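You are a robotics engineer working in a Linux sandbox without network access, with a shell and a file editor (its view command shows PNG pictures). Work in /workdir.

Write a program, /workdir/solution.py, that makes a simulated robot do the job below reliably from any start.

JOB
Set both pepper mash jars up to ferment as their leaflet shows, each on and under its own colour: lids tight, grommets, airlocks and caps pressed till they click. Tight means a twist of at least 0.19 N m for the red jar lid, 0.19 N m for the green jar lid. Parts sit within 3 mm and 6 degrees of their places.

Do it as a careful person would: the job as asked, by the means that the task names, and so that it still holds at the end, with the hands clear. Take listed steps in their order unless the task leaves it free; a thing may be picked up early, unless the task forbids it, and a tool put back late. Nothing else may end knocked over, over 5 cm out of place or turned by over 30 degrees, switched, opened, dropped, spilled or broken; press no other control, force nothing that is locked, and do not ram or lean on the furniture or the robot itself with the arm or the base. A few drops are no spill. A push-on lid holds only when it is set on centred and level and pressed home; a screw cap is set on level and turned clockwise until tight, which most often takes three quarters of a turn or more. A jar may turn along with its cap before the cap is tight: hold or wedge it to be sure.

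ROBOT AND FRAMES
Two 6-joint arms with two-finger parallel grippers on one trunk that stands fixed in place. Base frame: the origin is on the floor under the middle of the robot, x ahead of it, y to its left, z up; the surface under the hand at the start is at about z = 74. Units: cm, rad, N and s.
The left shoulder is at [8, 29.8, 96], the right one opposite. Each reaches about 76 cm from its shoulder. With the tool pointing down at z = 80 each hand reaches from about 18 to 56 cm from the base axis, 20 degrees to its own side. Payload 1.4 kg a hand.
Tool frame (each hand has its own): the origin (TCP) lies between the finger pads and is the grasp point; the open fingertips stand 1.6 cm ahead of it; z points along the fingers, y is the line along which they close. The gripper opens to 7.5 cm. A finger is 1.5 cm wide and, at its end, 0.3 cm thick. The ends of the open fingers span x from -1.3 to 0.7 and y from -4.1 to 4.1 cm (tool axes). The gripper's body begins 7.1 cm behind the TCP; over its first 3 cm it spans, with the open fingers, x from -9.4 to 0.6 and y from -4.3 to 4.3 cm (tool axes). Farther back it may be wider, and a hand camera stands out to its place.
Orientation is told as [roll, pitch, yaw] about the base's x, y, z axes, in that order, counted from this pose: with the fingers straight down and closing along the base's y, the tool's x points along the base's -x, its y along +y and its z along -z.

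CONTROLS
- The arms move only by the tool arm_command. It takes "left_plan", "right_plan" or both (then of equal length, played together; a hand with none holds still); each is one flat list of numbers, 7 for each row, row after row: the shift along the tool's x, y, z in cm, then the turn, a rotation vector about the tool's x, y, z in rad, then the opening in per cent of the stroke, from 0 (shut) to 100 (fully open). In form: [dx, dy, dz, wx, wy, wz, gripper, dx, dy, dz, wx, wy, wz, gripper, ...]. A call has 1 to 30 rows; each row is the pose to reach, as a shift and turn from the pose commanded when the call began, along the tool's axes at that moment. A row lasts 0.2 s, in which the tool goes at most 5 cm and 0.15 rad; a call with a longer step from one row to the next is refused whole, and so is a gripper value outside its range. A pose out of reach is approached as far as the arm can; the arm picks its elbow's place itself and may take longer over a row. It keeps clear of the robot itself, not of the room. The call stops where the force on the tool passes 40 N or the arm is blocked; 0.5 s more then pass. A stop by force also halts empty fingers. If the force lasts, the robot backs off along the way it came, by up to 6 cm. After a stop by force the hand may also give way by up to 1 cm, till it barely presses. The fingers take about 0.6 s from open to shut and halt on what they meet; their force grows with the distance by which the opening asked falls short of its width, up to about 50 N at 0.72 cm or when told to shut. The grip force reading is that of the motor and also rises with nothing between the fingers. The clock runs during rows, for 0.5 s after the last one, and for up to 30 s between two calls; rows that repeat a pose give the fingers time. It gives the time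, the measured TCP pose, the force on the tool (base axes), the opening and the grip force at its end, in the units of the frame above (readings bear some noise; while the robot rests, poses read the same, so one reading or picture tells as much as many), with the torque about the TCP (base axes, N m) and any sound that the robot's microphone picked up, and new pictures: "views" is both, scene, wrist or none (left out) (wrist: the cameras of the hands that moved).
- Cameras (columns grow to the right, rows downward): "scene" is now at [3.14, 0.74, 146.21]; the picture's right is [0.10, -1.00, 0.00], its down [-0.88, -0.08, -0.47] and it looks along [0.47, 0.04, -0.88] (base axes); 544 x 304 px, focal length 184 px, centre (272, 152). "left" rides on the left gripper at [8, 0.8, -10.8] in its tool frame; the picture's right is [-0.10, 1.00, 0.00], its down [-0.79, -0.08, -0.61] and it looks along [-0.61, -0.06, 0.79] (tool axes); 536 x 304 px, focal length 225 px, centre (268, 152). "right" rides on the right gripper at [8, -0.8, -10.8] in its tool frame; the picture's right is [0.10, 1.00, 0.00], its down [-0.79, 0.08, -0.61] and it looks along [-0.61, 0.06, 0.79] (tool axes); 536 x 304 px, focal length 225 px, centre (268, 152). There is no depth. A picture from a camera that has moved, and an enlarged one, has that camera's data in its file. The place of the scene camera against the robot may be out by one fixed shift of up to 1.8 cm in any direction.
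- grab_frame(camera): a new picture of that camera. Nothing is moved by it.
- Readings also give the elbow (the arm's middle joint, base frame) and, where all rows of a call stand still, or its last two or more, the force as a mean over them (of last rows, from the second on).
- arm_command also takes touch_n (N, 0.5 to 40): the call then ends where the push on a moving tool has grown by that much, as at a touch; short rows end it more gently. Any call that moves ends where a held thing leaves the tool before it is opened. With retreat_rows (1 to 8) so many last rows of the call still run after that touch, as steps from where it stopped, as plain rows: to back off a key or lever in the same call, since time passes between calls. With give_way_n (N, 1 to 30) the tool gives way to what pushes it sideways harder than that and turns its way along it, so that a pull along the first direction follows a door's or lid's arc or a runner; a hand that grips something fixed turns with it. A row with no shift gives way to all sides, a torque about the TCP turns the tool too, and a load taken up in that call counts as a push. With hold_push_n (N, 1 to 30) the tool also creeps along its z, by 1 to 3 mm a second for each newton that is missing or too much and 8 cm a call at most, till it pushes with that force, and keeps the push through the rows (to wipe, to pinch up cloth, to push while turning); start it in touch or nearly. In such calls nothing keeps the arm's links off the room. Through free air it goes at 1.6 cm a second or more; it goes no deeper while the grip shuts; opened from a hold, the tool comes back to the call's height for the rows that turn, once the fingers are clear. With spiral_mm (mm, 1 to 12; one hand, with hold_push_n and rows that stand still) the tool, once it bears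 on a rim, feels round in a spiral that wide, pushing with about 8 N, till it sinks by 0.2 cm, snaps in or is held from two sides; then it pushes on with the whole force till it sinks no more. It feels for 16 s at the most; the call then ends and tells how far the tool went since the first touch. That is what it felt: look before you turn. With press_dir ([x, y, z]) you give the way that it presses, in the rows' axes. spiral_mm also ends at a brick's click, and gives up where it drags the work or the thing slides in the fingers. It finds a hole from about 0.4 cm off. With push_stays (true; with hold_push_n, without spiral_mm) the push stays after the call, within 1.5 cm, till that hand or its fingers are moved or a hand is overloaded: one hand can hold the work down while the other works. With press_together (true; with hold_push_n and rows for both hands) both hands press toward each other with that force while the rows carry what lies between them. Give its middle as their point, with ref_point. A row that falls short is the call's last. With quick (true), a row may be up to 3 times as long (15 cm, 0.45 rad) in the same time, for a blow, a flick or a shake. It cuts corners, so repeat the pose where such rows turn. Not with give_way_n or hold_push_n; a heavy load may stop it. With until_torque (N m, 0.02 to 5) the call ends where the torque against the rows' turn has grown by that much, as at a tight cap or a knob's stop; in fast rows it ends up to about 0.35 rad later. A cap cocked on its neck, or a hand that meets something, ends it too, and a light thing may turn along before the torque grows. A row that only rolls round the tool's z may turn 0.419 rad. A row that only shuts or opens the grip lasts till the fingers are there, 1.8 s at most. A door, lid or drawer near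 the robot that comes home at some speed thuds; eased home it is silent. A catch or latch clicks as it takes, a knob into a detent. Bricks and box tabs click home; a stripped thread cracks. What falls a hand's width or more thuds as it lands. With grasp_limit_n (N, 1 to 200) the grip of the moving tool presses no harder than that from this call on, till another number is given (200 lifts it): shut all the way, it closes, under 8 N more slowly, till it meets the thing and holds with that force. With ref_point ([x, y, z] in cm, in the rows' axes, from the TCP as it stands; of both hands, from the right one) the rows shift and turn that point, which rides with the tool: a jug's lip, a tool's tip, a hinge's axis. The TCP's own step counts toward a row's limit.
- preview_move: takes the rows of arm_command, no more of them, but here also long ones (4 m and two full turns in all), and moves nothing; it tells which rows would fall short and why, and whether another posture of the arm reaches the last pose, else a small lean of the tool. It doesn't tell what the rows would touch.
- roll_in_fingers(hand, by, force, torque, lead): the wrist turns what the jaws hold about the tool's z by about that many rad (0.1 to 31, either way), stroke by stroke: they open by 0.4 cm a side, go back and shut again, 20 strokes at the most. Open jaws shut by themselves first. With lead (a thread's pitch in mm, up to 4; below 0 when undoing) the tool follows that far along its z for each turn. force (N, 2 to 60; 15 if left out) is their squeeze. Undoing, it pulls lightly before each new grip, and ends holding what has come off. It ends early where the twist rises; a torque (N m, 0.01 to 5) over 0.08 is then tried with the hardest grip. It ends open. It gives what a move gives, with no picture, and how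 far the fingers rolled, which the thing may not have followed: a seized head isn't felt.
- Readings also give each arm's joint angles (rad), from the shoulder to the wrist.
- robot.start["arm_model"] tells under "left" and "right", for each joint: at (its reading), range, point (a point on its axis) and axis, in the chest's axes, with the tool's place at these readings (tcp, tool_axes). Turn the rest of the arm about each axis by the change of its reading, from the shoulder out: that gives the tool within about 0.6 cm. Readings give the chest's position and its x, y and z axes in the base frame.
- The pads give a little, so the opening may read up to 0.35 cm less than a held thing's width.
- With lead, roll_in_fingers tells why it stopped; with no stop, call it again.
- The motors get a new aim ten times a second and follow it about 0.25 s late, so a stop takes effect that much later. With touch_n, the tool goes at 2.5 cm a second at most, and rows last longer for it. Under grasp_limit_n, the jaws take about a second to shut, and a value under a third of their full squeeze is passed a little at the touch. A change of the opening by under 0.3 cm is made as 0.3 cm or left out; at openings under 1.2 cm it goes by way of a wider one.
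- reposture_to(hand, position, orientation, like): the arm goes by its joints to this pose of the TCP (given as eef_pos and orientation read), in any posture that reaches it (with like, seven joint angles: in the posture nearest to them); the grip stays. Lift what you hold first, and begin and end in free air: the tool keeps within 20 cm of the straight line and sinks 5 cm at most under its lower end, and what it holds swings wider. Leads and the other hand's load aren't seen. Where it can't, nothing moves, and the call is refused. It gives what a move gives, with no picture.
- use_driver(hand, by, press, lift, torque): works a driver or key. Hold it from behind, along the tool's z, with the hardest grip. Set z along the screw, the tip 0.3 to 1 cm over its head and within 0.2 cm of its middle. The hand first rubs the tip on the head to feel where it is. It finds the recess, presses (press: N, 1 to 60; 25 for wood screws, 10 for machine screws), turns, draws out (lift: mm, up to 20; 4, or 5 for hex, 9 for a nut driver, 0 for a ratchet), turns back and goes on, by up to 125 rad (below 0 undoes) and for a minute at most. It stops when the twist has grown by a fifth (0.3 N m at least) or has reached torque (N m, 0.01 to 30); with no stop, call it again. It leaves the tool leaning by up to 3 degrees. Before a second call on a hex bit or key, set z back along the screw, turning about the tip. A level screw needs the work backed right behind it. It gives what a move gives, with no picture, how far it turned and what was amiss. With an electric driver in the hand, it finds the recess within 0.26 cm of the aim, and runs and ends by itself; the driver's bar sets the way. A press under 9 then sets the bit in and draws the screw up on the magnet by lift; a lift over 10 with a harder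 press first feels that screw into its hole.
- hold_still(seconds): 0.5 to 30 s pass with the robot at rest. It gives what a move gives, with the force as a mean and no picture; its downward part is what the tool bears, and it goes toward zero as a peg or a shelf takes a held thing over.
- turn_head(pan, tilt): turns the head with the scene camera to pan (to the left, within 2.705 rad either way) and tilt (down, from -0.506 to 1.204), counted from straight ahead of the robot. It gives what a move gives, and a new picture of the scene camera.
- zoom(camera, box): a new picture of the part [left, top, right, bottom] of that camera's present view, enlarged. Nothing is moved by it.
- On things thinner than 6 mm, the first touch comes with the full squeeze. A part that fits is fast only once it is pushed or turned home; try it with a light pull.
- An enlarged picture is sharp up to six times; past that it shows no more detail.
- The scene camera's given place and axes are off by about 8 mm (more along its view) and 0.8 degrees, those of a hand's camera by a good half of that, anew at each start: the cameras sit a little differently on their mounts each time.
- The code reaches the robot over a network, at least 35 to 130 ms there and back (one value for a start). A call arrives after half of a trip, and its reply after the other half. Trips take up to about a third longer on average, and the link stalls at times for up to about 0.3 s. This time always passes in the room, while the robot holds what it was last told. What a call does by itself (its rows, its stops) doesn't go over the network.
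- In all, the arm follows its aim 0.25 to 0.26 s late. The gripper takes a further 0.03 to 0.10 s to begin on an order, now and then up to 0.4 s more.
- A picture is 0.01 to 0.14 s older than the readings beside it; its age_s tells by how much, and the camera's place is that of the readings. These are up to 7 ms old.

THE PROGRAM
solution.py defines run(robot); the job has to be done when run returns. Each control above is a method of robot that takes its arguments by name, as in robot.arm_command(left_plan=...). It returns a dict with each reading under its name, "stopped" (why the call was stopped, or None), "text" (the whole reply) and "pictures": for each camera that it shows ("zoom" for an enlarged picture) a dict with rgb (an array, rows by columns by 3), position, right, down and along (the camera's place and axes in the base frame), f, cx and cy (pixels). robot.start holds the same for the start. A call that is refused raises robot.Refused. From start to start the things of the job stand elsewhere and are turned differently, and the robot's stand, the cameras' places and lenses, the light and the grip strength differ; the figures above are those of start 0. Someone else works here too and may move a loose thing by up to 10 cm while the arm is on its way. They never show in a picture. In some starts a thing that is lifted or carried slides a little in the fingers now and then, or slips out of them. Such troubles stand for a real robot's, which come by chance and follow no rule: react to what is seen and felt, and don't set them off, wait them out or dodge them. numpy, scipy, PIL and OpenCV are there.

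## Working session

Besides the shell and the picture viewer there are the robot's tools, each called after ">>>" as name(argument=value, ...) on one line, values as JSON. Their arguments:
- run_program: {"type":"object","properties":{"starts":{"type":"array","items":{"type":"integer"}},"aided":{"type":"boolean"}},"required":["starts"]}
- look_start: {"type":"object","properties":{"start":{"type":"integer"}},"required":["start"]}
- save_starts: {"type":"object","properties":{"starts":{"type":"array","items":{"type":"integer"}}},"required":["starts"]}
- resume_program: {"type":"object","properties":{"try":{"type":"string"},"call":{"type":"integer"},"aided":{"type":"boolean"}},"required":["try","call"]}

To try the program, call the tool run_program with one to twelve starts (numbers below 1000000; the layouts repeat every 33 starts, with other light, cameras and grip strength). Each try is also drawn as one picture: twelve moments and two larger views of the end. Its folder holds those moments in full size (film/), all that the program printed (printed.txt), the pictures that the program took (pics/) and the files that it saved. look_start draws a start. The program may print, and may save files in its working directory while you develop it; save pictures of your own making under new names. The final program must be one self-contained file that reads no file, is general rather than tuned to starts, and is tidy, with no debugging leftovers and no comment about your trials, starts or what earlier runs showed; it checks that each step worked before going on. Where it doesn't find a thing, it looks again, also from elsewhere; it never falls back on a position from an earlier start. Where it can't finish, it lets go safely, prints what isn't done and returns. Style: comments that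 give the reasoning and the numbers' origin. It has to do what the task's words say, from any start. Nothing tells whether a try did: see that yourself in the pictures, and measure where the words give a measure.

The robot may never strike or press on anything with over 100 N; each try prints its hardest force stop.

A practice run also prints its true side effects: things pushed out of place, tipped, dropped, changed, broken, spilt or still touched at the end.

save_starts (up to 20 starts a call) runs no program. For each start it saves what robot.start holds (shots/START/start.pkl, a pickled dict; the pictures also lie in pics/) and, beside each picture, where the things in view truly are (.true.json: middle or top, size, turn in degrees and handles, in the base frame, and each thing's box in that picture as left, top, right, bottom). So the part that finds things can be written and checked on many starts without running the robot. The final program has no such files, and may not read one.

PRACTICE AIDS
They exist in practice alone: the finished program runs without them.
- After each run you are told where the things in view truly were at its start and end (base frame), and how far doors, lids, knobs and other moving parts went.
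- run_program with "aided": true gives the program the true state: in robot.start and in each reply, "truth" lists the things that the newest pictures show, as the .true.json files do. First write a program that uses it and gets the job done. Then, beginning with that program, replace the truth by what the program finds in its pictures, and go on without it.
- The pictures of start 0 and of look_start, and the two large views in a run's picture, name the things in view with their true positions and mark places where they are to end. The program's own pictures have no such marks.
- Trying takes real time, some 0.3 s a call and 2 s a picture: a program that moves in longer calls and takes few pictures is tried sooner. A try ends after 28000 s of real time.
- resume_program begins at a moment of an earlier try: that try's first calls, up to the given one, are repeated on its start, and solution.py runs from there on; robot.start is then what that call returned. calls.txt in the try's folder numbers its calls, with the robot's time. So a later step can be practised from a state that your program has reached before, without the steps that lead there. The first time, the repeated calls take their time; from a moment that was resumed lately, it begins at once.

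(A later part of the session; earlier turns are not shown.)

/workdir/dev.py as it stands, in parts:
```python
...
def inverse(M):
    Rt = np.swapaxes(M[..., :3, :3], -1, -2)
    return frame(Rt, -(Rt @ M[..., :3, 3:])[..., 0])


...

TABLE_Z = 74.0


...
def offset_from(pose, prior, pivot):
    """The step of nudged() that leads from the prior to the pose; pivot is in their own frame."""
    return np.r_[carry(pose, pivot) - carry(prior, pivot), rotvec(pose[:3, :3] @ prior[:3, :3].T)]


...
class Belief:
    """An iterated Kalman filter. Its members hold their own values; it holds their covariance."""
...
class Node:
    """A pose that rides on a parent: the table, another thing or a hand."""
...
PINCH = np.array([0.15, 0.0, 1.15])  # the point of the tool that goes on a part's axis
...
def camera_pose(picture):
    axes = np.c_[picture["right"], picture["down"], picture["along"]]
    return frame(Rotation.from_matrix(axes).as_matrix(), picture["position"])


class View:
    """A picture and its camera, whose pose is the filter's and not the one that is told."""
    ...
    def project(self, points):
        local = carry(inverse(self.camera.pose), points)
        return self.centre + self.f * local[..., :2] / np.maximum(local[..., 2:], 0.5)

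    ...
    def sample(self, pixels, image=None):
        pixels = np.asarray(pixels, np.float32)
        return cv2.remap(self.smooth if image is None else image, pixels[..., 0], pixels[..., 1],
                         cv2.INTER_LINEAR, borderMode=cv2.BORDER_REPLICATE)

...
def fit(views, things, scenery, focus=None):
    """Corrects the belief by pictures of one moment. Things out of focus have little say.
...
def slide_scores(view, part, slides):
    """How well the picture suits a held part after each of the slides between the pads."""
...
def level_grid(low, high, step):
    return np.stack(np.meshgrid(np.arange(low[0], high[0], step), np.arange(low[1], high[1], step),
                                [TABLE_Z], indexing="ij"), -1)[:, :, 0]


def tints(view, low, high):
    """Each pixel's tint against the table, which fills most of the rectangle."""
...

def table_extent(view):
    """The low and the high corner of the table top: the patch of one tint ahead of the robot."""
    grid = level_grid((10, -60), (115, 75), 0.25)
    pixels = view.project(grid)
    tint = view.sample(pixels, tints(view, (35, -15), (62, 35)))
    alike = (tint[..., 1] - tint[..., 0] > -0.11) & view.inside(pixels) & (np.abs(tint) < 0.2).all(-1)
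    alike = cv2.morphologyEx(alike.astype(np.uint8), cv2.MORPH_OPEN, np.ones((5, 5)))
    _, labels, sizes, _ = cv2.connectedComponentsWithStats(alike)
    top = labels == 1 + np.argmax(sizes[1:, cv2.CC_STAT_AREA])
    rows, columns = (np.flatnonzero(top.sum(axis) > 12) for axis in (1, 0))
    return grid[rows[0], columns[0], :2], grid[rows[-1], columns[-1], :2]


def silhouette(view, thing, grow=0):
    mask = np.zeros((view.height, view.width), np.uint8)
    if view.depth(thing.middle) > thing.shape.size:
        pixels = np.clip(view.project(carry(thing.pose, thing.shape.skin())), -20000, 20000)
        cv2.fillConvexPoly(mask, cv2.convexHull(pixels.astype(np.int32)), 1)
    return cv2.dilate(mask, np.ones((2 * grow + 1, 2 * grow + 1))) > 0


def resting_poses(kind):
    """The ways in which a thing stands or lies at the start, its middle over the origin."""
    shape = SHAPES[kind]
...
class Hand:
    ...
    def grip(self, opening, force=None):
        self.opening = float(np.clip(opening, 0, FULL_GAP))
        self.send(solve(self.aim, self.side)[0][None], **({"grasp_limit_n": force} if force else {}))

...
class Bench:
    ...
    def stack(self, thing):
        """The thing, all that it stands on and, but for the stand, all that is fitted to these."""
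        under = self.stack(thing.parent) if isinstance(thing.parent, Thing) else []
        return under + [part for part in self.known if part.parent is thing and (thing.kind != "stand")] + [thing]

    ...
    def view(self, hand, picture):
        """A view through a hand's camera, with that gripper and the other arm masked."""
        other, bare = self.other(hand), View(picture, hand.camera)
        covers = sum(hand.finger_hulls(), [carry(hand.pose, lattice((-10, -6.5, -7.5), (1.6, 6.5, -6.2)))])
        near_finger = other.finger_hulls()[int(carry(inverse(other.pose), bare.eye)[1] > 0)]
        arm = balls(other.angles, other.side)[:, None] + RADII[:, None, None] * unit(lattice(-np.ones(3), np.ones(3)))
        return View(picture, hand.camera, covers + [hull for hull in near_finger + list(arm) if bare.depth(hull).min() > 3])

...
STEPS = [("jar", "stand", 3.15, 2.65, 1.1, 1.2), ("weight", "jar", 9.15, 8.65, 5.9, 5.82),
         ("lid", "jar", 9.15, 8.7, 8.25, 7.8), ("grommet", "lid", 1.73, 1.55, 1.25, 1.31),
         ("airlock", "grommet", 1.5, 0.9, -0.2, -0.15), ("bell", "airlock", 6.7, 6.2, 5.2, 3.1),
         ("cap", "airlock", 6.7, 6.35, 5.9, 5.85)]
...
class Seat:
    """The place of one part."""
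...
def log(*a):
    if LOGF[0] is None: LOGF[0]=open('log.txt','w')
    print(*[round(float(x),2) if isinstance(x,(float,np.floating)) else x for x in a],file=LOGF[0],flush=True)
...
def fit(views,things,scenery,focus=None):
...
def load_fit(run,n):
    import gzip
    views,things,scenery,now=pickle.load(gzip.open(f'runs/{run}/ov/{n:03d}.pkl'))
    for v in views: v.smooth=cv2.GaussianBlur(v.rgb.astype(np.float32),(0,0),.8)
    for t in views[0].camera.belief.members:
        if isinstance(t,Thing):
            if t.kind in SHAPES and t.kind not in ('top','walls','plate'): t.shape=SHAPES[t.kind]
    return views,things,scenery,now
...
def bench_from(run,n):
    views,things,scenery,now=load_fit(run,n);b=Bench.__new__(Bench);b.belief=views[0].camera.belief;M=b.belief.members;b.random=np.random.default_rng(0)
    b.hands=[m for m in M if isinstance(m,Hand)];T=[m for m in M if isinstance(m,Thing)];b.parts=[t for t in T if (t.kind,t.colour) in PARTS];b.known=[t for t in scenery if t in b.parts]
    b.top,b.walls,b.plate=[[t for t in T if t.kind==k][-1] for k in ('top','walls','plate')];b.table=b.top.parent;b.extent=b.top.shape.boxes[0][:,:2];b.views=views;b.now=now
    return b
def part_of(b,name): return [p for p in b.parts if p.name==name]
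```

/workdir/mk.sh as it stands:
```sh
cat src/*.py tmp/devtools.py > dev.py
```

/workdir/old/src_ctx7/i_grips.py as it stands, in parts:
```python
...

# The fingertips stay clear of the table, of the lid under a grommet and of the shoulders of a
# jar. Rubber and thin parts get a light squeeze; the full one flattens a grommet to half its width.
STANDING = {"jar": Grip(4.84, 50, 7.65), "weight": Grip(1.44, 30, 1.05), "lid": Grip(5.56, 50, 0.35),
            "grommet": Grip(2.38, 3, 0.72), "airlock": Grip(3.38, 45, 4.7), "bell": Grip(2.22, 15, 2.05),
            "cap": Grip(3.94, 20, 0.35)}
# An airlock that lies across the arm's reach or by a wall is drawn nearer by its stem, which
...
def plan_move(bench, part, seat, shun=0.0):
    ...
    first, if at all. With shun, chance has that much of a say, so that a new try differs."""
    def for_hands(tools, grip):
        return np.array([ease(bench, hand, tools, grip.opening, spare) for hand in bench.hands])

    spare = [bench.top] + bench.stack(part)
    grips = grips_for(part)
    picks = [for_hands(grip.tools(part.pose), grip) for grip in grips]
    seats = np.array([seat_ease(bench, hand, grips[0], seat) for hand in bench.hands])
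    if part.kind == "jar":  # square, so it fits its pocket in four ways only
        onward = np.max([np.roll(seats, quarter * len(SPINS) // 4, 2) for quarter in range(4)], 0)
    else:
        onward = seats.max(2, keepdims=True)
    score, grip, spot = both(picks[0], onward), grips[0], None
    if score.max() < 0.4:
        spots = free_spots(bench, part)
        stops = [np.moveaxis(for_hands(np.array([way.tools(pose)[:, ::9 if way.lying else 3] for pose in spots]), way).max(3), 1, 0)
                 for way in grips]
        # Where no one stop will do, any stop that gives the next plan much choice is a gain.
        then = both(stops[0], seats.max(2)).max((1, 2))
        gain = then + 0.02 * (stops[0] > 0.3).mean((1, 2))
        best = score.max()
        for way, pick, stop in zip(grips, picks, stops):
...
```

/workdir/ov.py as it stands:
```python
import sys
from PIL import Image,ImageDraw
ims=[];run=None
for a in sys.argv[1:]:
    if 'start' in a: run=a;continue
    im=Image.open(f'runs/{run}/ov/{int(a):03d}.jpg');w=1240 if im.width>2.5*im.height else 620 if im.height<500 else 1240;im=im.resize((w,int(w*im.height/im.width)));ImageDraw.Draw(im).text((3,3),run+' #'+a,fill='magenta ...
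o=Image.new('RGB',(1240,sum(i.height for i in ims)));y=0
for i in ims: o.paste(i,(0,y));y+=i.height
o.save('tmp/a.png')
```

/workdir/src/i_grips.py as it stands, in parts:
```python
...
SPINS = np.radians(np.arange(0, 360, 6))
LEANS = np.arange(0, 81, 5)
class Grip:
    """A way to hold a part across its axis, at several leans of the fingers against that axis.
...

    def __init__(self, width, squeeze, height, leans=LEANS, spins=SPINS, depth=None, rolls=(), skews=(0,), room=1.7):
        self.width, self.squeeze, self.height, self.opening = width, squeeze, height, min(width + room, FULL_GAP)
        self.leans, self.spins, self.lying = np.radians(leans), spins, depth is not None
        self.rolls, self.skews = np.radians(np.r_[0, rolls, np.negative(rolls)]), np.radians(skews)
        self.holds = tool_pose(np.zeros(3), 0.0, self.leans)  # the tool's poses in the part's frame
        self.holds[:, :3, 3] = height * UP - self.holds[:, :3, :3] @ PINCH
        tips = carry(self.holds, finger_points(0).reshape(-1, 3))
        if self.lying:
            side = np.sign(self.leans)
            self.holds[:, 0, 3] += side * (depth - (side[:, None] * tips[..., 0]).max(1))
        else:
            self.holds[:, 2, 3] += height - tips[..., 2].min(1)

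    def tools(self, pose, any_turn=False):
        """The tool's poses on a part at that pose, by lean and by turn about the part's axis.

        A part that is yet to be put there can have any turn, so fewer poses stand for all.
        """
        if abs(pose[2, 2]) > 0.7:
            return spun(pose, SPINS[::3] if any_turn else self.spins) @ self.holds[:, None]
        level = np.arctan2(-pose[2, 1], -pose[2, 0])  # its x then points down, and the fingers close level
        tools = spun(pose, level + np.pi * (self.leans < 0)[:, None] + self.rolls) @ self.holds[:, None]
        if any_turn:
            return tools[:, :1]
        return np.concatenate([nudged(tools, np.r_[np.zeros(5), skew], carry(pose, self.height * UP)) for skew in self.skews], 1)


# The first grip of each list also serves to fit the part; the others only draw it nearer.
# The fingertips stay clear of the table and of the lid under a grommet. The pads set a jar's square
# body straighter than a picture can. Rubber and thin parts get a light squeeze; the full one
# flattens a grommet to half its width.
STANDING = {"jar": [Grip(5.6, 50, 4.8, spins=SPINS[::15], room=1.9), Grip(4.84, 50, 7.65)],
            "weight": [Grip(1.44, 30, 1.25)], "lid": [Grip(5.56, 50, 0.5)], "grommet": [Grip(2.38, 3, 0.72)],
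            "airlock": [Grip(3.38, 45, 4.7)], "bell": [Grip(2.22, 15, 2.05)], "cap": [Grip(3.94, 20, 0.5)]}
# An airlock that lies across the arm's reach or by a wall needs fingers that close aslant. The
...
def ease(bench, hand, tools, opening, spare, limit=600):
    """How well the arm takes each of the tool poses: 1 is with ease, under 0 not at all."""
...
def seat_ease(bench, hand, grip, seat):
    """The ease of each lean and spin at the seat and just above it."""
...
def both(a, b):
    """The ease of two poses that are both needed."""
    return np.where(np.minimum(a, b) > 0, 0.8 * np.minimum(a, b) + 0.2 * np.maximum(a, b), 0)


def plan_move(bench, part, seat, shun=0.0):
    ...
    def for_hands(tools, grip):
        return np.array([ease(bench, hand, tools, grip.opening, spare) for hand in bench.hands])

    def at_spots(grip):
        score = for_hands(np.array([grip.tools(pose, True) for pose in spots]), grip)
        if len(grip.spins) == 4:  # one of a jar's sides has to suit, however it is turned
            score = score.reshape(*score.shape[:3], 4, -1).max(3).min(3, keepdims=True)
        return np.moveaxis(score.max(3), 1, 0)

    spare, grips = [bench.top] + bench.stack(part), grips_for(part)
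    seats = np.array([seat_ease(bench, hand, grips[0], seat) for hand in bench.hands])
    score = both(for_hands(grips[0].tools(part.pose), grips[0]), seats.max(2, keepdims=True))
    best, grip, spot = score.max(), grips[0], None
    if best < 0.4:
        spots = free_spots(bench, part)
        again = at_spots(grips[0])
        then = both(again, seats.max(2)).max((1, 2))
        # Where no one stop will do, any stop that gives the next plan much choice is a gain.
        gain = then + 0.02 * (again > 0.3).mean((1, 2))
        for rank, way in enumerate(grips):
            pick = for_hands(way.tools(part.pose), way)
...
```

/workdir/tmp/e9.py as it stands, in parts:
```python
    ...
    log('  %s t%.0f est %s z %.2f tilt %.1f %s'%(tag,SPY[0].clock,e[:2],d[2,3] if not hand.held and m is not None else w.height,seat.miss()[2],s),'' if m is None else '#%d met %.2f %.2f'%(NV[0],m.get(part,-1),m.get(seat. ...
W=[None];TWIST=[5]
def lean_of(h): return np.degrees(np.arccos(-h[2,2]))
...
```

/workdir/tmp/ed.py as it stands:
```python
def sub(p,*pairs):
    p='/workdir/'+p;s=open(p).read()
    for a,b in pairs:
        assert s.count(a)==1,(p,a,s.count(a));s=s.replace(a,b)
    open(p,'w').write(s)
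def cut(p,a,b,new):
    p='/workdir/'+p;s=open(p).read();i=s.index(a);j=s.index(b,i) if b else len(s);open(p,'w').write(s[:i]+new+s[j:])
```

```bash
cd /workdir && cp -r src old/src_ctx8a && cat > tmp/x.py <<'E'
from ed import *
sub('src/i_grips.py',
('leans=LEANS, spins=SPINS, depth=None','leans=LEANS, depth=None'),
('self.leans, self.spins, self.lying = np.radians(leans), spins, depth is not None','self.leans, self.lying = np.radians(leans), depth is not None'),
('SPINS[::3] if any_turn else self.spins','SPINS[::3] if any_turn else SPINS'),
('''# The fingertips stay clear of the table and of the lid under a grommet. The pads set a jar's square
# body straighter than a picture can. Rubber and thin parts get a light squeeze; the full one
# flattens a grommet to half its width.
STANDING = {"jar": [Grip(5.6, 50, 4.8, spins=SPINS[::15], room=1.9), Grip(4.84, 50, 7.65)],
            "weight": [Grip(1.44, 30, 1.25)], "lid": [Grip(5.56, 50, 0.5)], "grommet": [Grip(2.38, 3, 0.72)],
            "airlock": [Grip(3.38, 45, 4.7)], "bell": [Grip(2.22, 15, 2.05)], "cap": [Grip(3.94, 20, 0.5)]}''',
'''# The fingertips stay clear of the table, of the lid under a grommet and of the shoulders of a
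# jar. Rubber and thin parts get a light squeeze; the full one flattens a grommet to half its width.
STANDING = {"jar": [Grip(4.84, 50, 7.65)], "weight": [Grip(1.44, 30, 1.25)], "lid": [Grip(5.56, 50, 0.5)],
            "grommet": [Grip(2.38, 3, 0.72)], "airlock": [Grip(3.38, 45, 4.7)], "bell": [Grip(2.22, 15, 2.05)],
            "cap": [Grip(3.94, 20, 0.5)]}'''),
('''        score = for_hands(np.array([grip.tools(pose, True) for pose in spots]), grip)
        if len(grip.spins) == 4:  # one of a jar's sides has to suit, however it is turned
            score = score.reshape(*score.shape[:3], 4, -1).max(3).min(3, keepdims=True)
        return np.moveaxis(score.max(3), 1, 0)
''','''        return np.moveaxis(for_hands(np.array([grip.tools(pose, True) for pose in spots]), grip).max(3), 1, 0)
'''),
('''    score = both(for_hands(grips[0].tools(part.pose), grips[0]), seats.max(2, keepdims=True))
''','''    if part.kind == "jar":  # square, so it fits its pocket in four ways only
        onward = np.max([np.roll(seats, quarter * len(SPINS) // 4, 2) for quarter in range(4)], 0)
    else:
        onward = seats.max(2, keepdims=True)
    score = both(for_hands(grips[0].tools(part.pose), grips[0]), onward)
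'''))
sub('tmp/e9.py',('TWIST=[5]','TWIST=[0]'))
E
./py tmp/x.py; sh mk.sh; cat > tmp/bf.py <<'E'
from dev import *
b=bench_from('025_start6',58)
g=part_of(b,'green grommet')[0];lid=part_of(b,'green lid')[0]
print(g.middle,lid.middle,[ (p.name,p.middle) for p in b.known if np.linalg.norm(p.middle-g.middle)<14],b.extent)
seat=Seat('green',lid,'grommet',*STEPS[3][2:])
G=STANDING['grommet'][0]
for h in b.hands:
    print(h.name,np.degrees(h.error[:6]))
    print(' pick',ease(b,h,G.tools(g.pose),G.opening,[b.top,g]).max(1))
    print(' seat',seat_ease(b,h,G,seat).max(1))
E
./py tmp/bf.py;  ./py ov.py 025_start6 3 4
```

```text
[96.39 -7.26 74.75] [46.9  -2.35 83.89] [('green grommet', array([96.39, -7.26, 74.75]))] [[ 19.   -30.75]
 [ 82.    43.  ]]
left [ 0.39  1.12 -1.41  0.35  1.16  1.98]
 pick [-14.53 -15.53 -16.55 -17.59 -18.11 -16.92 -15.78 -14.69 -13.68 -12.74 -11.89 -11.13 -10.46  -9.89  -9.43  -9.08  -8.84]
 seat [-0.03 -0.85 -1.1   0.09  1.    1.    0.99  0.98  0.96  0.94  0.92  0.88  0.84  0.8   0.75  0.68  0.6 ]
right [-1.43 -0.09  0.59  0.85 -0.72  2.67]
 pick [-12.59 -13.53 -14.51 -15.5  -15.67 -14.54 -13.45 -12.43 -11.47 -10.58  -9.78  -9.06  -8.43  -7.91  -7.48  -7.16  -6.94]
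 seat [0.6  0.32 0.32 0.99 1.   1.   0.99 0.98 0.96 0.94 0.91 0.88 0.84 0.8  0.75 0.7  0.61]
```

View /workdir/tmp/a.png

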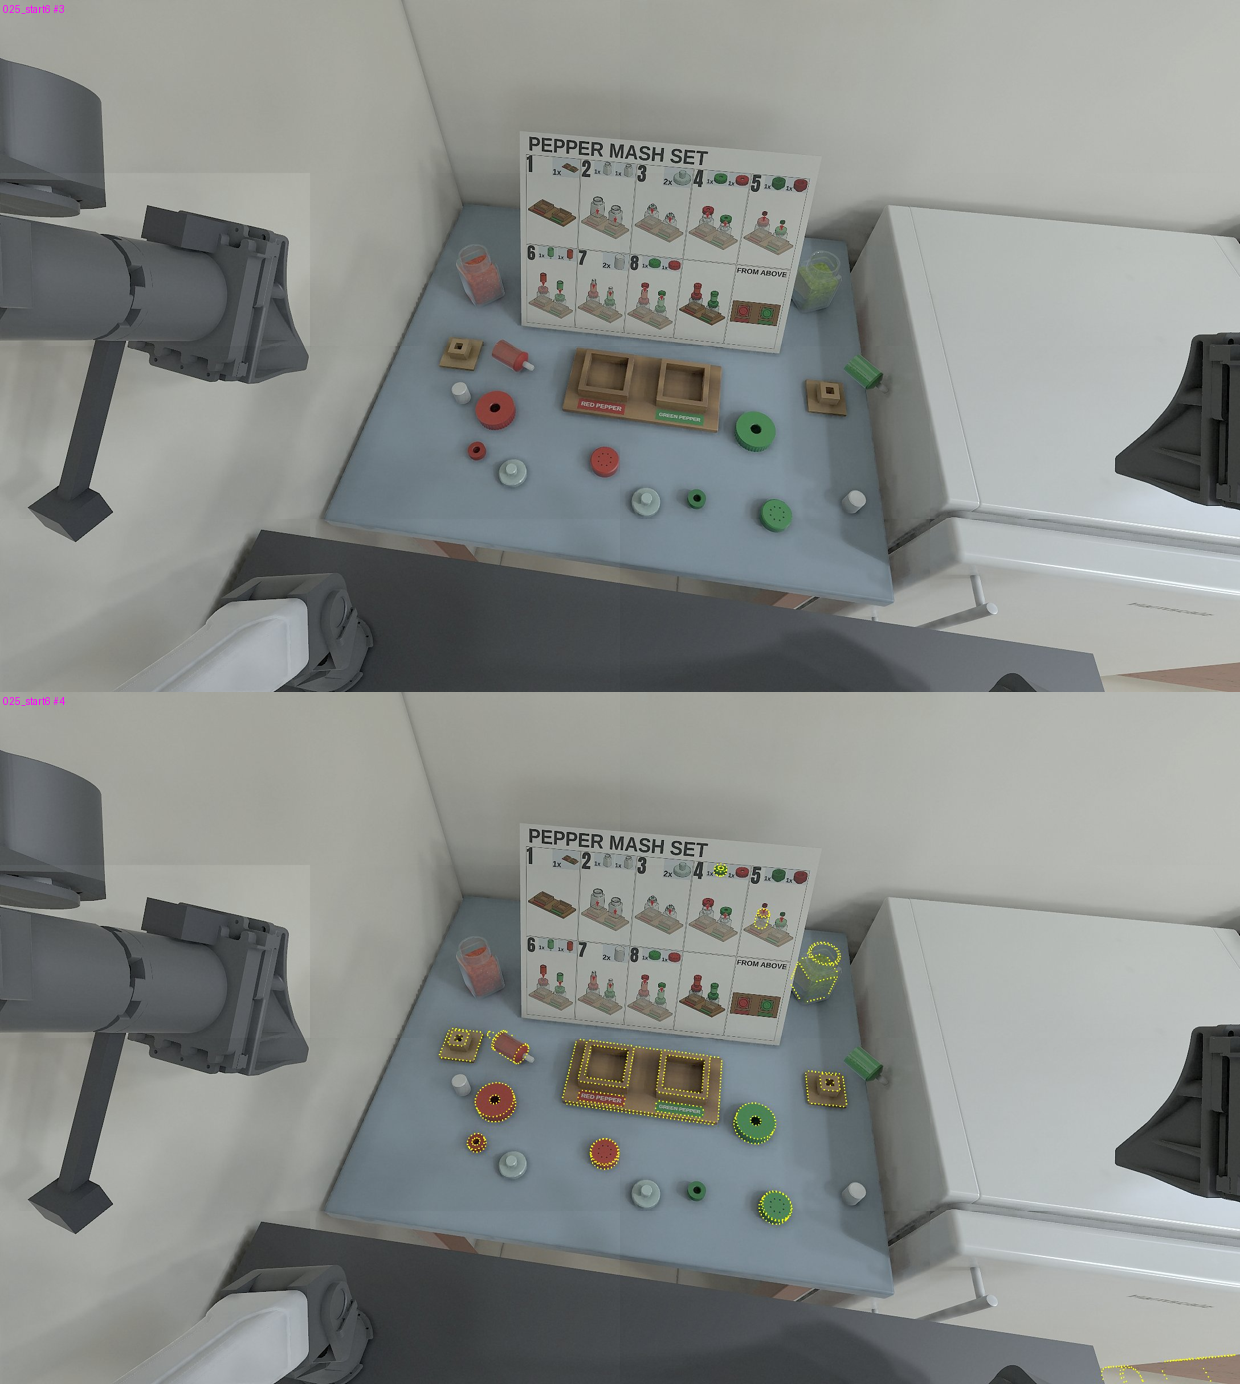

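```bash
cd /workdir && ls runs/025_start6/pics | head -5; cat runs/025_start6/pics/003_scene.json 2>/dev/null | head -c 600; cat > tmp/bg.py <<'E'
from dev import *
import glob,json
def pic(f):
    d=json.load(open(f[:-4]+'.json'));d['rgb']=np.array(Image.open(f).convert('RGB'));return d
def overviews():
    seen={}
    for d in sorted(glob.glob('runs/0[12]*_start*')):
        for f in sorted(glob.glob(d+'/pics/*_scene.png'))[1:2]: seen[int(d.split('start')[1])]=f
    return seen
if __name__=='__main__':
  for s,f in sorted(overviews().items()):
    p=pic(f);B=Belief();v=View(p,Node(B,None,camera_pose(p),np.zeros(6)))
    print(s,f,np.r_[table_extent(v)])
E
./py tmp/bg.py
```

```text
000_left.json
000_left.png
000_right.json
000_right.png
000_scene.json
1 runs/023_start1/pics/004_scene.png [ 25.5  -25.5   90.25  48.75]
2 runs/025_start2/pics/004_scene.png [ 30.25 -18.5   92.25  55.  ]
3 runs/024_start3/pics/004_scene.png [ 35.25 -23.25  98.75  50.5 ]
4 runs/025_start4/pics/004_scene.png [ 27.25 -29.5   91.25  44.75]
5 runs/024_start5/pics/003_scene.png [ 26.5  -31.25  88.25  41.5 ]
6 runs/025_start6/pics/004_scene.png [ 10.   -60.   114.75  74.75]
7 runs/016_start7/pics/004_scene.png [ 24.75 -26.75  87.25  47.25]
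8 runs/025_start8/pics/004_scene.png [ 24.75 -30.5   87.5   42.5 ]
9 runs/025_start9/pics/004_scene.png [ 31.5  -31.    94.75  42.75]
10 runs/025_start10/pics/003_scene.png [ 31.   -31.5   94.75  43.25]
11 runs/010_start11/pics/003_scene.png [ 35.5  -31.25  97.5   41.75]
13 runs/024_start13/pics/004_scene.png [ 29.25 -30.5   92.25  42.75]
```

```bash
cd /workdir && cat > tmp/x.py <<'E'
from ed import *
cut('src/f_survey.py','def table_extent(view):','def silhouette(','''def table_extent(view):
    """The low and the high corner of the table top, which is bluer than all that is round it.

    A rim of the table's size finds it to 2 cm, and then each edge is found by itself.
    """
    step, band = 0.25, 12
    grid = level_grid((5, -55), (115, 75), step)
    tint = view.sample(view.project(grid), tints(view, (40, -15), (60, 35)))
    blue = np.clip(tint[..., 1] - tint[..., 0], -0.2, 0)
    size = np.rint(np.divide(TABLE_SIZE, step)).astype(int)
    rim = np.pad(np.pad(np.zeros(size - 2 * band, np.float32), band, constant_values=1), band, constant_values=-1)
    score = cv2.matchTemplate(blue, rim - rim.mean(), cv2.TM_CCORR)
    low = np.array(np.unravel_index(np.argmax(score), score.shape)) + band
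    corners = np.array([low, low + size])
    for axis in (0, 1):
        strip = np.moveaxis(blue, axis, 0)[:, low[1 - axis]:low[1 - axis] + size[1 - axis]]
        rise = np.gradient(cv2.GaussianBlur(strip, (0, 0), 1.5).mean(1))
        for corner, sign in zip(corners, (1, -1)):
            corner[axis] += np.argmax(sign * rise[corner[axis] - band:corner[axis] + band]) - band
    return grid[tuple(corners.T)][:, :2]


''')
sub('src/c_shapes.py',('TABLE_Z = 74.0\n','TABLE_Z, TABLE_SIZE = 74.0, (63.3, 73.7)\n'))
E
./py tmp/x.py; sh mk.sh; ./py tmp/bg.py; cat > tmp/bh.py <<'E'
from dev import *
for s in range(20):
    try: p=pickle.load(open(f'shots/{s}/start.pkl','rb'))['pictures']['scene']
    except Exception as e: continue
    B=Belief();v=View(p,Node(B,None,camera_pose(p),np.zeros(6)));e=table_extent(v);print(s,e.ravel(),e[1]-e[0])
E
./py tmp/bh.py
```

```text
1 runs/023_start1/pics/004_scene.png [[ 25.5  -25.5 ]
 [ 90.25  48.75]]
2 runs/025_start2/pics/004_scene.png [[ 30.5  -18.  ]
 [ 92.75  55.  ]]
3 runs/024_start3/pics/004_scene.png [[ 35.25 -22.75]
 [ 98.5   50.5 ]]
4 runs/025_start4/pics/004_scene.png [[ 27.25 -29.25]
 [ 91.5   44.75]]
5 runs/024_start5/pics/003_scene.png [[ 26.5  -31.25]
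 [ 88.75  41.5 ]]
6 runs/025_start6/pics/004_scene.png [[ 13.5  -31.25]
 [ 78.25  43.25]]
7 runs/016_start7/pics/004_scene.png [[ 24.75 -26.25]
 [ 87.75  47.25]]
8 runs/025_start8/pics/004_scene.png [[ 24.75 -30.5 ]
 [ 87.75  42.75]]
9 runs/025_start9/pics/004_scene.png [[ 31.5  -31.  ]
 [ 95.    42.75]]
10 runs/025_start10/pics/003_scene.png [[ 31.   -31.5 ]
 [ 94.75  43.  ]]
11 runs/010_start11/pics/003_scene.png [[ 35.5  -31.  ]
 [ 98.    41.75]]
13 runs/024_start13/pics/004_scene.png [[ 29.5  -29.75]
 [ 91.25  42.5 ]]
0 [ 23.75 -27.25  87.5   47.75] [63.75 75.  ]
1 [ 26.   -25.25  91.25  49.5 ] [65.25 74.75]
2 [ 30.5  -18.25  92.75  55.  ] [62.25 73.25]
3 [ 35.   -23.5   99.75  50.75] [64.75 74.25]
4 [ 27.25 -29.25  91.25  44.5 ] [64.   73.75]
5 [ 26.25 -31.5   89.    41.75] [62.75 73.25]
6 [ 19.   -31.25  79.75  43.5 ] [60.75 74.75]
7 [ 24.5  -27.    88.25  47.75] [63.75 74.75]
8 [ 24.5 -31.   88.   43. ] [63.5 74. ]
9 [ 31.5  -31.    94.75  42.5 ] [63.25 73.5 ]
10 [ 30.75 -31.25  94.75  43.5 ] [64.   74.75]
11 [ 35.5  -31.    97.75  42.  ] [62.25 73.  ]
12 [ 24.75 -26.    87.    47.  ] [62.25 73.  ]
13 [ 29.5  -30.5   95.5   42.75] [66.   73.25]
14 [ 29.75 -25.5   93.    47.75] [63.25 73.25]
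15 [ 30.75 -30.5   96.    43.5 ] [65.25 74.  ]
16 [ 27.75 -28.5   90.5   45.75] [62.75 74.25]
17 [ 32.   -29.25  96.75  45.25] [64.75 74.5 ]
18 [ 31.25 -28.25  93.75  44.  ] [62.5  72.25]
19 [ 25.75 -24.25  86.5   50.75] [60.75 75.  ]
```

```bash
cd /workdir && cat > tmp/x.py <<'E'
from ed import *
sub('src/f_survey.py',('''which is bluer than all that is round it.''','''which is bluer than the walls
    and the floor and lighter than the robot's plate.'''),
('''    tint = view.sample(view.project(grid), tints(view, (40, -15), (60, 35)))
    blue = np.clip(tint[..., 1] - tint[..., 0], -0.2, 0)
''','''    logs = np.log(view.sample(view.project(grid)) + 4)
    logs -= np.median(logs[140:220, 160:360], (0, 1))  # the table is always there
    top = np.clip(np.minimum(logs[..., 2] - logs[..., 0], 0.3 * logs[..., 1]), -0.2, 0)
'''),('cv2.matchTemplate(blue,','cv2.matchTemplate(top,'),('np.moveaxis(blue,','np.moveaxis(top,'))
E
./py tmp/x.py; sh mk.sh; ./py tmp/bg.py | paste - - | cut -c1-3,38-; ./py tmp/bh.py
```

```text
1 r[[ 25.5  -25.5 ]	 [ 90.25  49.  ]]
2 r[[ 30.25 -18.5 ]	 [ 93.25  55.5 ]]
3 r[[ 35.25 -23.  ]	 [ 99.    50.5 ]]
4 r[[ 27.25 -29.75]	 [ 92.25  45.  ]]
5 r[[ 26.5  -31.5 ]	 [ 89.    41.75]]
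6 r[[ 19.25 -31.  ]	 [ 79.5   42.75]]
7 r[[ 24.75 -26.5 ]	 [ 88.    47.5 ]]
8 r[[ 24.5  -31.  ]	 [ 88.75  43.25]]
9 r[[ 31.5  -31.  ]	 [ 95.25  42.75]]
10 g [[ 31.   -31.75]	 [ 95.25  43.25]]
11 g [[ 35.5  -31.25]	 [ 98.5   42.  ]]
13 g [[ 29.25 -30.  ]	 [ 91.5   42.75]]
0 [ 17.   -26.5   82.75  48.25] [65.75 74.75]
1 [ 25.5  -25.5   91.5   50.25] [66.   75.75]
2 [ 30.25 -18.5   93.25  55.5 ] [63. 74.]
3 [18.25 -3.5  82.5  68.25] [64.25 71.75]
4 [ 27.   -29.75  92.75  45.25] [65.75 75.  ]
5 [ 26.   -31.75  92.25  42.25] [66.25 74.  ]
6 [17.5 -3.  81.  69. ] [63.5 72. ]
7 [ 18.   -49.25  84.    27.5 ] [66.   76.75]
8 [ 17.75 -10.    83.75  62.  ] [66. 72.]
9 [ 31.5  -31.25  94.75  40.75] [63.25 72.  ]
10 [ 30.75 -31.5   95.    43.5 ] [64.25 75.  ]
11 [ 35.25 -31.25  98.25  41.  ] [63.   72.25]
12 [ 24.75 -26.25  87.25  47.25] [62.5 73.5]
13 [ 28.75 -10.25  94.75  66.5 ] [66.   76.75]
14 [ 29.75 -25.75  93.25  47.75] [63.5 73.5]
15 [ 30.5  -30.75  96.    43.75] [65.5 74.5]
16 [ 27.5  -28.75  91.5   46.  ] [64.   74.75]
17 [ 31.75 -29.25  97.    45.5 ] [65.25 74.75]
18 [ 31.   -28.75  94.5   44.25] [63.5 73. ]
19 [ 19.25 -41.25  79.5   30.75] [60.25 72.  ]
```

```bash
cd /workdir && cat > tmp/x.py <<'E'
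from ed import *
sub('src/f_survey.py',('''which is bluer than the walls
    and the floor and lighter than the robot's plate.''','''which is bluer than the walls and the floor.'''),
('''    top = np.clip(np.minimum(logs[..., 2] - logs[..., 0], 0.3 * logs[..., 1]), -0.2, 0)
''','''    top = np.clip(logs[..., 2] - logs[..., 0], -0.2, 0)
    top[grid[..., 0] < 18] = -0.2  # the robot's own plate hides this, and is blue too
'''))
E
./py tmp/x.py; sh mk.sh; ./py tmp/bg.py | paste - - | cut -c1-3,38-; ./py tmp/bh.py | paste - -
```

```text
1 r[[ 25.5  -25.5 ]	 [ 90.25  48.75]]
2 r[[ 30.25 -18.25]	 [ 93.    55.25]]
3 r[[ 35.25 -23.  ]	 [ 98.75  50.5 ]]
4 r[[ 27.25 -29.75]	 [ 91.75  45.  ]]
5 r[[ 26.5  -31.5 ]	 [ 89.    41.75]]
6 r[[ 19.25 -31.  ]	 [ 81.75  42.75]]
7 r[[ 24.75 -26.5 ]	 [ 87.75  47.5 ]]
8 r[[ 24.5  -31.  ]	 [ 88.5   43.25]]
9 r[[ 31.5  -31.  ]	 [ 95.25  42.75]]
10 g [[ 31.   -31.5 ]	 [ 95.    43.25]]
11 g [[ 35.5  -31.  ]	 [ 98.    41.75]]
13 g [[ 29.25 -30.  ]	 [ 91.75  42.75]]
0 [ 17.75 -51.75  83.5   24.75] [65.75 76.5 ]	1 [ 25.5  -25.5   91.75  50.  ] [66.25 75.5 ]
2 [ 30.25 -18.25  93.    55.5 ] [62.75 73.75]	3 [17.75 -7.25 82.5  63.75] [64.75 71.  ]
4 [ 26.75 -29.75  93.    45.  ] [66.25 74.75]	5 [ 26.   -31.75  92.25  42.  ] [66.25 73.75]
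6 [ 18.  -54.5  80.   22. ] [62.  76.5]	7 [ 17.75 -11.    84.    60.  ] [66.25 71.  ]
8 [ 17.75 -53.25  83.5   23.25] [65.75 76.5 ]	9 [ 31.5  -31.    94.75  42.5 ] [63.25 73.5 ]
10 [ 30.75 -31.5   94.75  43.5 ] [64. 75.]	11 [ 35.25 -31.    98.    42.25] [62.75 73.25]
12 [ 24.75 -26.25  87.    47.  ] [62.25 73.25]	13 [ 28.75 -31.    94.75  43.5 ] [66.  74.5]
14 [ 29.75 -25.5   93.25  48.  ] [63.5 73.5]	15 [ 30.5  -30.75  96.    43.75] [65.5 74.5]
16 [ 27.5  -28.75  91.25  46.  ] [63.75 74.75]	17 [ 31.75 -29.25  97.    45.5 ] [65.25 74.75]
18 [ 31.   -28.5   94.25  44.25] [63.25 72.75]	19 [17.75 -7.25 78.25 64.25] [60.5 71.5]
```

```bash
cd /workdir && cat > tmp/x.py <<'E'
from ed import *
sub('src/f_survey.py',('''    top[grid[..., 0] < 18] = -0.2  # the robot's own plate hides this, and is blue too
''',''),
('''    logs = np.log(view.sample(view.project(grid)) + 4)
''','''    beyond_plate = np.maximum(grid, (18, -99, 0))  # the robot's own plate is blue too
    logs = np.log(view.sample(view.project(beyond_plate)) + 4)
'''))
E
./py tmp/x.py; sh mk.sh; ./py tmp/bg.py | paste - - | cut -c1-3,38- | paste - - ; ./py tmp/bh.py | paste - -
```

```text
1 r[[ 25.5  -25.5 ]	 [ 90.25  48.75]]	2 r[[ 30.25 -18.25]	 [ 93.    55.25]]
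3 r[[ 35.25 -23.  ]	 [ 98.75  50.5 ]]	4 r[[ 27.25 -29.75]	 [ 91.75  45.  ]]
5 r[[ 26.5  -31.5 ]	 [ 89.    41.75]]	6 r[[ 19.25 -31.  ]	 [ 81.75  42.75]]
7 r[[ 24.75 -26.5 ]	 [ 87.75  47.5 ]]	8 r[[ 24.5  -31.  ]	 [ 88.5   43.25]]
9 r[[ 31.5  -31.  ]	 [ 95.25  42.75]]	10 g [[ 31.   -31.5 ]	 [ 95.    43.25]]
11 g [[ 35.5  -31.  ]	 [ 98.    41.75]]	13 g [[ 29.25 -30.  ]	 [ 91.75  42.75]]
0 [ 23.5  -41.75  84.    35.  ] [60.5  76.75]	1 [ 25.5  -25.5   91.75  50.  ] [66.25 75.5 ]
2 [ 30.25 -18.25  93.    55.5 ] [62.75 73.75]	3 [ 34.25 -35.75  96.5   41.  ] [62.25 76.75]
4 [ 26.75 -29.75  93.    45.  ] [66.25 74.75]	5 [ 26.   -31.75  92.25  42.  ] [66.25 73.75]
6 [ 50.75 -44.5  109.    30.  ] [58.25 74.5 ]	7 [ 24.25 -41.75  84.75  35.  ] [60.5  76.75]
8 [ 24.25 -26.    89.5   49.75] [65.25 75.75]	9 [ 31.5  -31.    94.75  42.5 ] [63.25 73.5 ]
10 [ 30.75 -31.5   94.75  43.5 ] [64. 75.]	11 [ 35.25 -31.    98.    42.25] [62.75 73.25]
12 [ 24.75 -26.25  87.    47.  ] [62.25 73.25]	13 [ 28.75 -31.    94.75  43.5 ] [66.  74.5]
14 [ 29.75 -25.5   93.25  48.  ] [63.5 73.5]	15 [ 30.5  -30.75  96.    43.75] [65.5 74.5]
16 [ 27.5  -28.75  91.25  46.  ] [63.75 74.75]	17 [ 31.75 -29.25  97.    45.5 ] [65.25 74.75]
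18 [ 31.   -28.5   94.25  44.25] [63.25 72.75]	19 [ 25.   -15.25  85.5   55.5 ] [60.5  70.75]
```

```bash
cd /workdir && cat > tmp/x.py <<'E'
from ed import *
cut('src/f_survey.py','    logs = np.log(view.sample(view.project(beyond','    size = np.rint(','''    tint = view.sample(view.project(beyond_plate), tints(view, (40, -15), (60, 35)))
    top = np.clip(tint[..., 1] - tint[..., 0], -0.2, 0)
''')
E
./py tmp/x.py; sh mk.sh; ./py tmp/bg.py | paste - - | cut -c1-3,38- | paste - - ; ./py tmp/bh.py | paste - -; cat tmp/ed.py 2>/dev/null || cat ed.py
```

```text
1 r[[ 25.5  -25.5 ]	 [ 90.25  48.75]]	2 r[[ 30.5  -18.  ]	 [ 92.75  55.  ]]
3 r[[ 35.25 -22.75]	 [ 98.5   50.5 ]]	4 r[[ 27.25 -29.25]	 [ 91.5   44.75]]
5 r[[ 26.5  -31.25]	 [ 88.75  41.5 ]]	6 r[[ 19.   -31.25]	 [ 79.5   43.25]]
7 r[[ 24.75 -26.25]	 [ 87.75  47.25]]	8 r[[ 24.75 -30.5 ]	 [ 87.75  42.75]]
9 r[[ 31.5  -31.  ]	 [ 95.    42.75]]	10 g [[ 31.   -31.5 ]	 [ 94.75  43.  ]]
11 g [[ 35.5  -31.  ]	 [ 98.    41.75]]	13 g [[ 29.5  -29.75]	 [ 91.25  42.5 ]]
0 [ 23.75 -27.25  87.5   47.75] [63.75 75.  ]	1 [ 26.   -25.25  91.25  49.5 ] [65.25 74.75]
2 [ 30.5  -18.25  92.75  55.  ] [62.25 73.25]	3 [ 35.   -23.5   99.75  50.75] [64.75 74.25]
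4 [ 27.25 -29.25  91.25  44.5 ] [64.   73.75]	5 [ 26.25 -31.5   89.    41.75] [62.75 73.25]
6 [ 19.   -31.25  79.25  43.5 ] [60.25 74.75]	7 [ 24.5  -27.    88.25  47.75] [63.75 74.75]
8 [ 24.5 -31.   88.   43. ] [63.5 74. ]	9 [ 31.5  -31.    94.75  42.5 ] [63.25 73.5 ]
10 [ 30.75 -31.25  94.75  43.5 ] [64.   74.75]	11 [ 35.5  -31.    97.75  42.  ] [62.25 73.  ]
12 [ 24.75 -26.    87.    47.  ] [62.25 73.  ]	13 [ 29.5  -30.5   95.5   42.75] [66.   73.25]
14 [ 29.75 -25.5   93.    47.75] [63.25 73.25]	15 [ 30.75 -30.5   96.    43.5 ] [65.25 74.  ]
16 [ 27.75 -28.5   90.5   45.75] [62.75 74.25]	17 [ 32.   -29.25  96.75  45.25] [64.75 74.5 ]
18 [ 31.25 -28.25  93.75  44.  ] [62.5  72.25]	19 [ 25.75 -24.25  86.5   50.75] [60.75 75.  ]
def sub(p,*pairs):
    p='/workdir/'+p;s=open(p).read()
    for a,b in pairs:
        assert s.count(a)==1,(p,a,s.count(a));s=s.replace(a,b)
    open(p,'w').write(s)
def cut(p,a,b,new):
    p='/workdir/'+p;s=open(p).read();i=s.index(a);j=s.index(b,i) if b else len(s);open(p,'w').write(s[:i]+new+s[j:])
```

```bash
cd /workdir && grep -n -B7 -A1 "airlock has slid" runs/025_start2/log.txt | cut -c1-190; grep -n -B3 -A8 "SLID #12" runs/025_start10/log.txt | cut -c1-190
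```

```text
128-    push 8 z 1.42
129-   [652] heard snap
130-    push 17 z 1.29
131-  look t653 est [ 0.07 -0.04] z 1.36 tilt 0.8 | true [0. 0.] z 1.20 tilt 0/0 #87 met 0.30 0.91
132-== red airlock t653 call 607
133-  pick red airlock [46.68 51.57 75.69] left [ 0.35 65.    1.    1.  ] #87
134-    SLID #90 [ -0.34  -0.     0.15  -0.   -17.91   0.  ]
135:TROUBLE the red airlock has slid in the fingers #90 call 627 ['bring', 'fetch', 'pick_up', 'pick_up', 'see', 'see']
136-survey #93 t707 missing []
--
151-== green airlock t758 call 681
152-  pick green airlock [ 61.15 -18.52  75.69] right [  0.4 120.    3.    1. ] #100
153-    picked gap 3.23 hold err [ -0.02   0.    -0.05 -30.43   0.61  -0.17] t786
154-  pick green airlock [35.67 -4.71 75.69] right [ 0.91 75.    0.    1.  ] #104
155-    picked gap 3.3 hold err [ 0.03 -0.01  0.02 -0.46 -0.25  0.35] t811
156-  at seat right lean 75 gap 3.3 stroke 0 r 63
157-    SLID #108 [ -0.38   0.     0.21   0.   -35.81   0.  ]
158:TROUBLE the green airlock has slid in the fingers #108 call 728 ['bring', 'look', 'see', 'see']
159-  sunk(aim 3, 1) False t832 est [-19.72 -13.13] z -5.87 tilt 74.5  
7-    jar yaw-hand lifted: est -5.5 true -4.9
8-    picked gap 5.7 hold err [ 0.04 -0.   -0.4   0.25 -0.46  0.52] t42
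9-  at seat right lean 60 gap 5.7 stroke 0 r 62
10:    SLID #12 [ 1.5  -0.    2.25  0.   -0.   -0.  ]
11-TROUBLE the red jar has slid in the fingers #12 call 36 ['bring', 'look', 'see', 'see']
12-  sunk(aim 1, 2) False t69 est [-23.93  20.76] z 0.11 tilt 4.3  
13-survey #15 t80 missing []
14-== red jar t80 call 53
15-  pick red jar [35.8  20.83 78.57] left [ 1.15 45.    0.    0.92] #15
16-    jar yaw-hand: est 5.0 true 3.3
17-   [100] STOP stopped in row 4 (left hand): the held thing left the tool; the commanded pose is now the measured one
18-TROUBLE stopped in row 4 (left hand): the held thing left the tool; the commanded pose is now the measured one #17 call 68 ['bring', 'fetch', 'pick_up', 'pick_up', 'glide', 'follow', 'mov
```

```bash
cd /workdir && ./py ov.py 025_start2 90 106 108 025_start10 12
```

```text
(no output)
```

View /workdir/tmp/a.png

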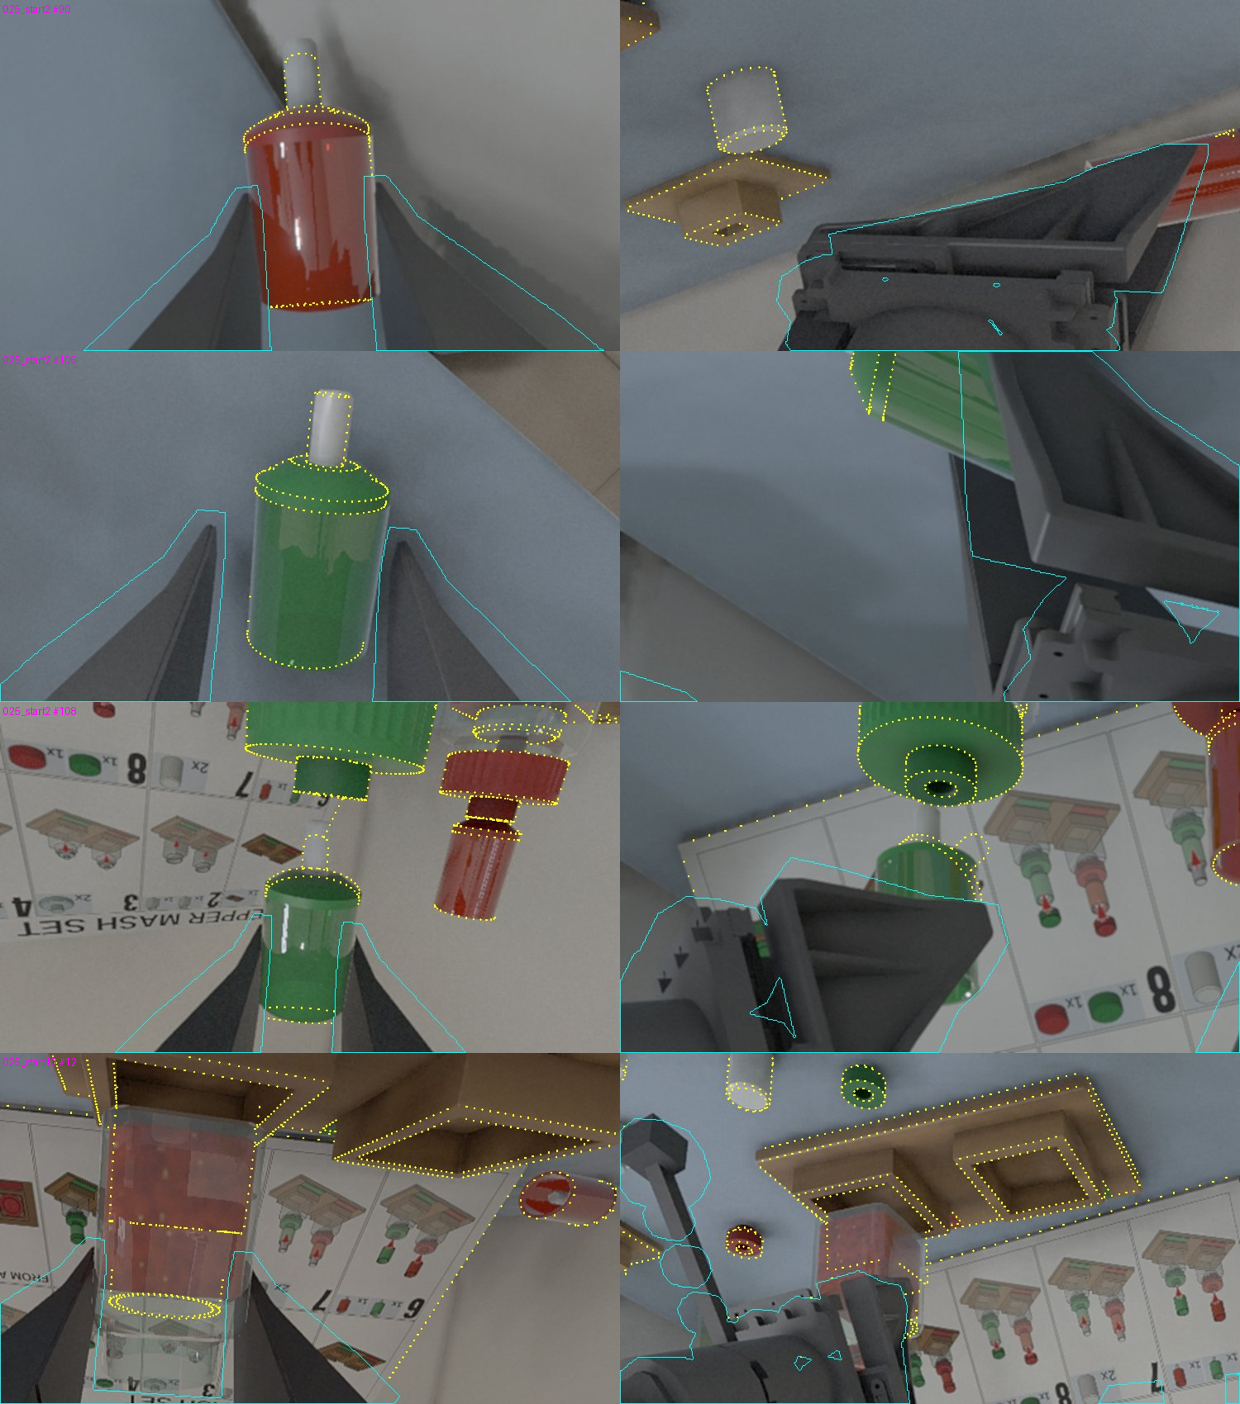

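```bash
cd /workdir && cat > tmp/bi.py <<'E'
import sys,glob
from dev import *
steps, angles = np.arange(-2.55, 2.6, 0.15), np.radians(np.arange(-48, 49, 6))
slides = np.stack(np.meshgrid(steps, [0], steps, [0], angles, [0]), -1).reshape(-1, 6)
near=np.linalg.norm(slides * [1, 1, 1, 3, 3, 3], axis=1) < 0.5
rows=[]
for run in sys.argv[1:]:
    for f in sorted(glob.glob(f'runs/{run}/ov/*.pkl')):
        n=int(f[-7:-4]);views,things,scenery,now=load_fit(run,n)
        h=views[0].camera.parent
        if not isinstance(h,Hand) or not h.held: continue
        p=h.held
        if np.linalg.norm(offset_from(p.local,inverse(h.taken),PINCH)*[1,1,1,3,3,3])>.6: p.local=inverse(h.taken);tag='RESET'
        else: tag=''
        vs=[views[0]]+[v for v in views[1:2] if v.camera is not views[0].camera]
        S=[slide_scores(v,p,slides) for v in vs];T=sum(S);i=np.argmax(T);j=np.flatnonzero(near)[np.argmax(T[near])]
        m=fit(views,things,scenery,[p]).get(p,-1)
        rows.append((T[i]-T[j],run,n,p.kind,tag,[round(float(s[j]),2) for s in S],[round(float(s[i]),2) for s in S],slides[i][[0,2,4]]*[1,1,57],round(float(m),2)))
rows.sort(key=lambda r:-r[0])
for r in rows[:14]: print('%.2f'%r[0],*r[1:])
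print(len(rows))
for k in STANDING:
    a=np.array([(r[5][0],r[8]) for r in rows if r[3]==k])
    if len(a): print(k,len(a),'own near',np.percentile(a[:,0],[0,10,50]),'met',np.percentile(a[:,1],[0,10,50]))
E
./py tmp/bi.py 025_start2 025_start4 025_start10 025_start6
```

```text
0.39 025_start10 18 jar RESET [0.1, 0.09] [0.2, 0.38] [2.4  1.95 5.97] 0.2
0.39 025_start10 12 jar RESET [0.24, 0.11] [0.26, 0.47] [1.05 2.1  0.  ] 0.6
0.28 025_start2 90 airlock RESET [0.39, 0.1] [0.5, 0.27] [  0.3   -0.6  -17.91] 0.86
0.27 025_start2 108 airlock RESET [0.24, 0.3] [0.53, 0.27] [  0.45  -1.8  -35.81] 0.79
0.16 025_start2 91 airlock RESET [0.41, 0.19] [0.54, 0.21] [  0.6   -1.05 -17.91] 0.77
0.16 025_start10 31 jar  [0.16, 0.34] [0.41, 0.26] [ 0.3 -0.9  0. ] 0.56
0.14 025_start10 24 jar  [0.36, 0.24] [0.31, 0.42] [ 0.9   1.05 11.94] 0.43
0.13 025_start2 114 airlock  [0.39, 0.0] [0.52, 0.0] [  0.45  -1.5  -23.88] 0.78
0.11 025_start2 115 airlock  [0.21, 0.44] [0.54, 0.22] [  0.45  -1.35 -23.88] 0.82
0.08 025_start10 72 weight  [0.31, 0.13] [0.24, 0.29] [ 0.15 -0.9  47.75] 0.64
0.08 025_start10 32 jar  [0.27] [0.35] [ 2.55  1.05 -5.97] 0.23
0.07 025_start10 13 jar RESET [0.4] [0.47] [ -0.15  -1.95 -17.91] 0.19
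0.07 025_start10 50 weight  [0.2, 0.4] [0.34, 0.33] [  0.75  -0.45 -29.85] 0.72
0.06 025_start10 10 jar  [0.38] [0.44] [ -0.15  -1.95 -17.91] 0.25
196
jar 44 own near [0.1  0.19 0.36] met [0.19 0.3  0.56]
weight 46 own near [0.2  0.29 0.35] met [0.63 0.68 0.74]
lid 29 own near [0.57 0.59 0.62] met [0.81 0.85 0.92]
grommet 19 own near [0.37 0.41 0.48] met [0.78 0.84 0.88]
airlock 26 own near [0.21 0.3  0.41] met [0.68 0.75 0.8 ]
bell 16 own near [0.38 0.41 0.46] met [0.81 0.83 0.91]
cap 16 own near [0.55 0.55 0.6 ] met [0.82 0.83 0.91]
```

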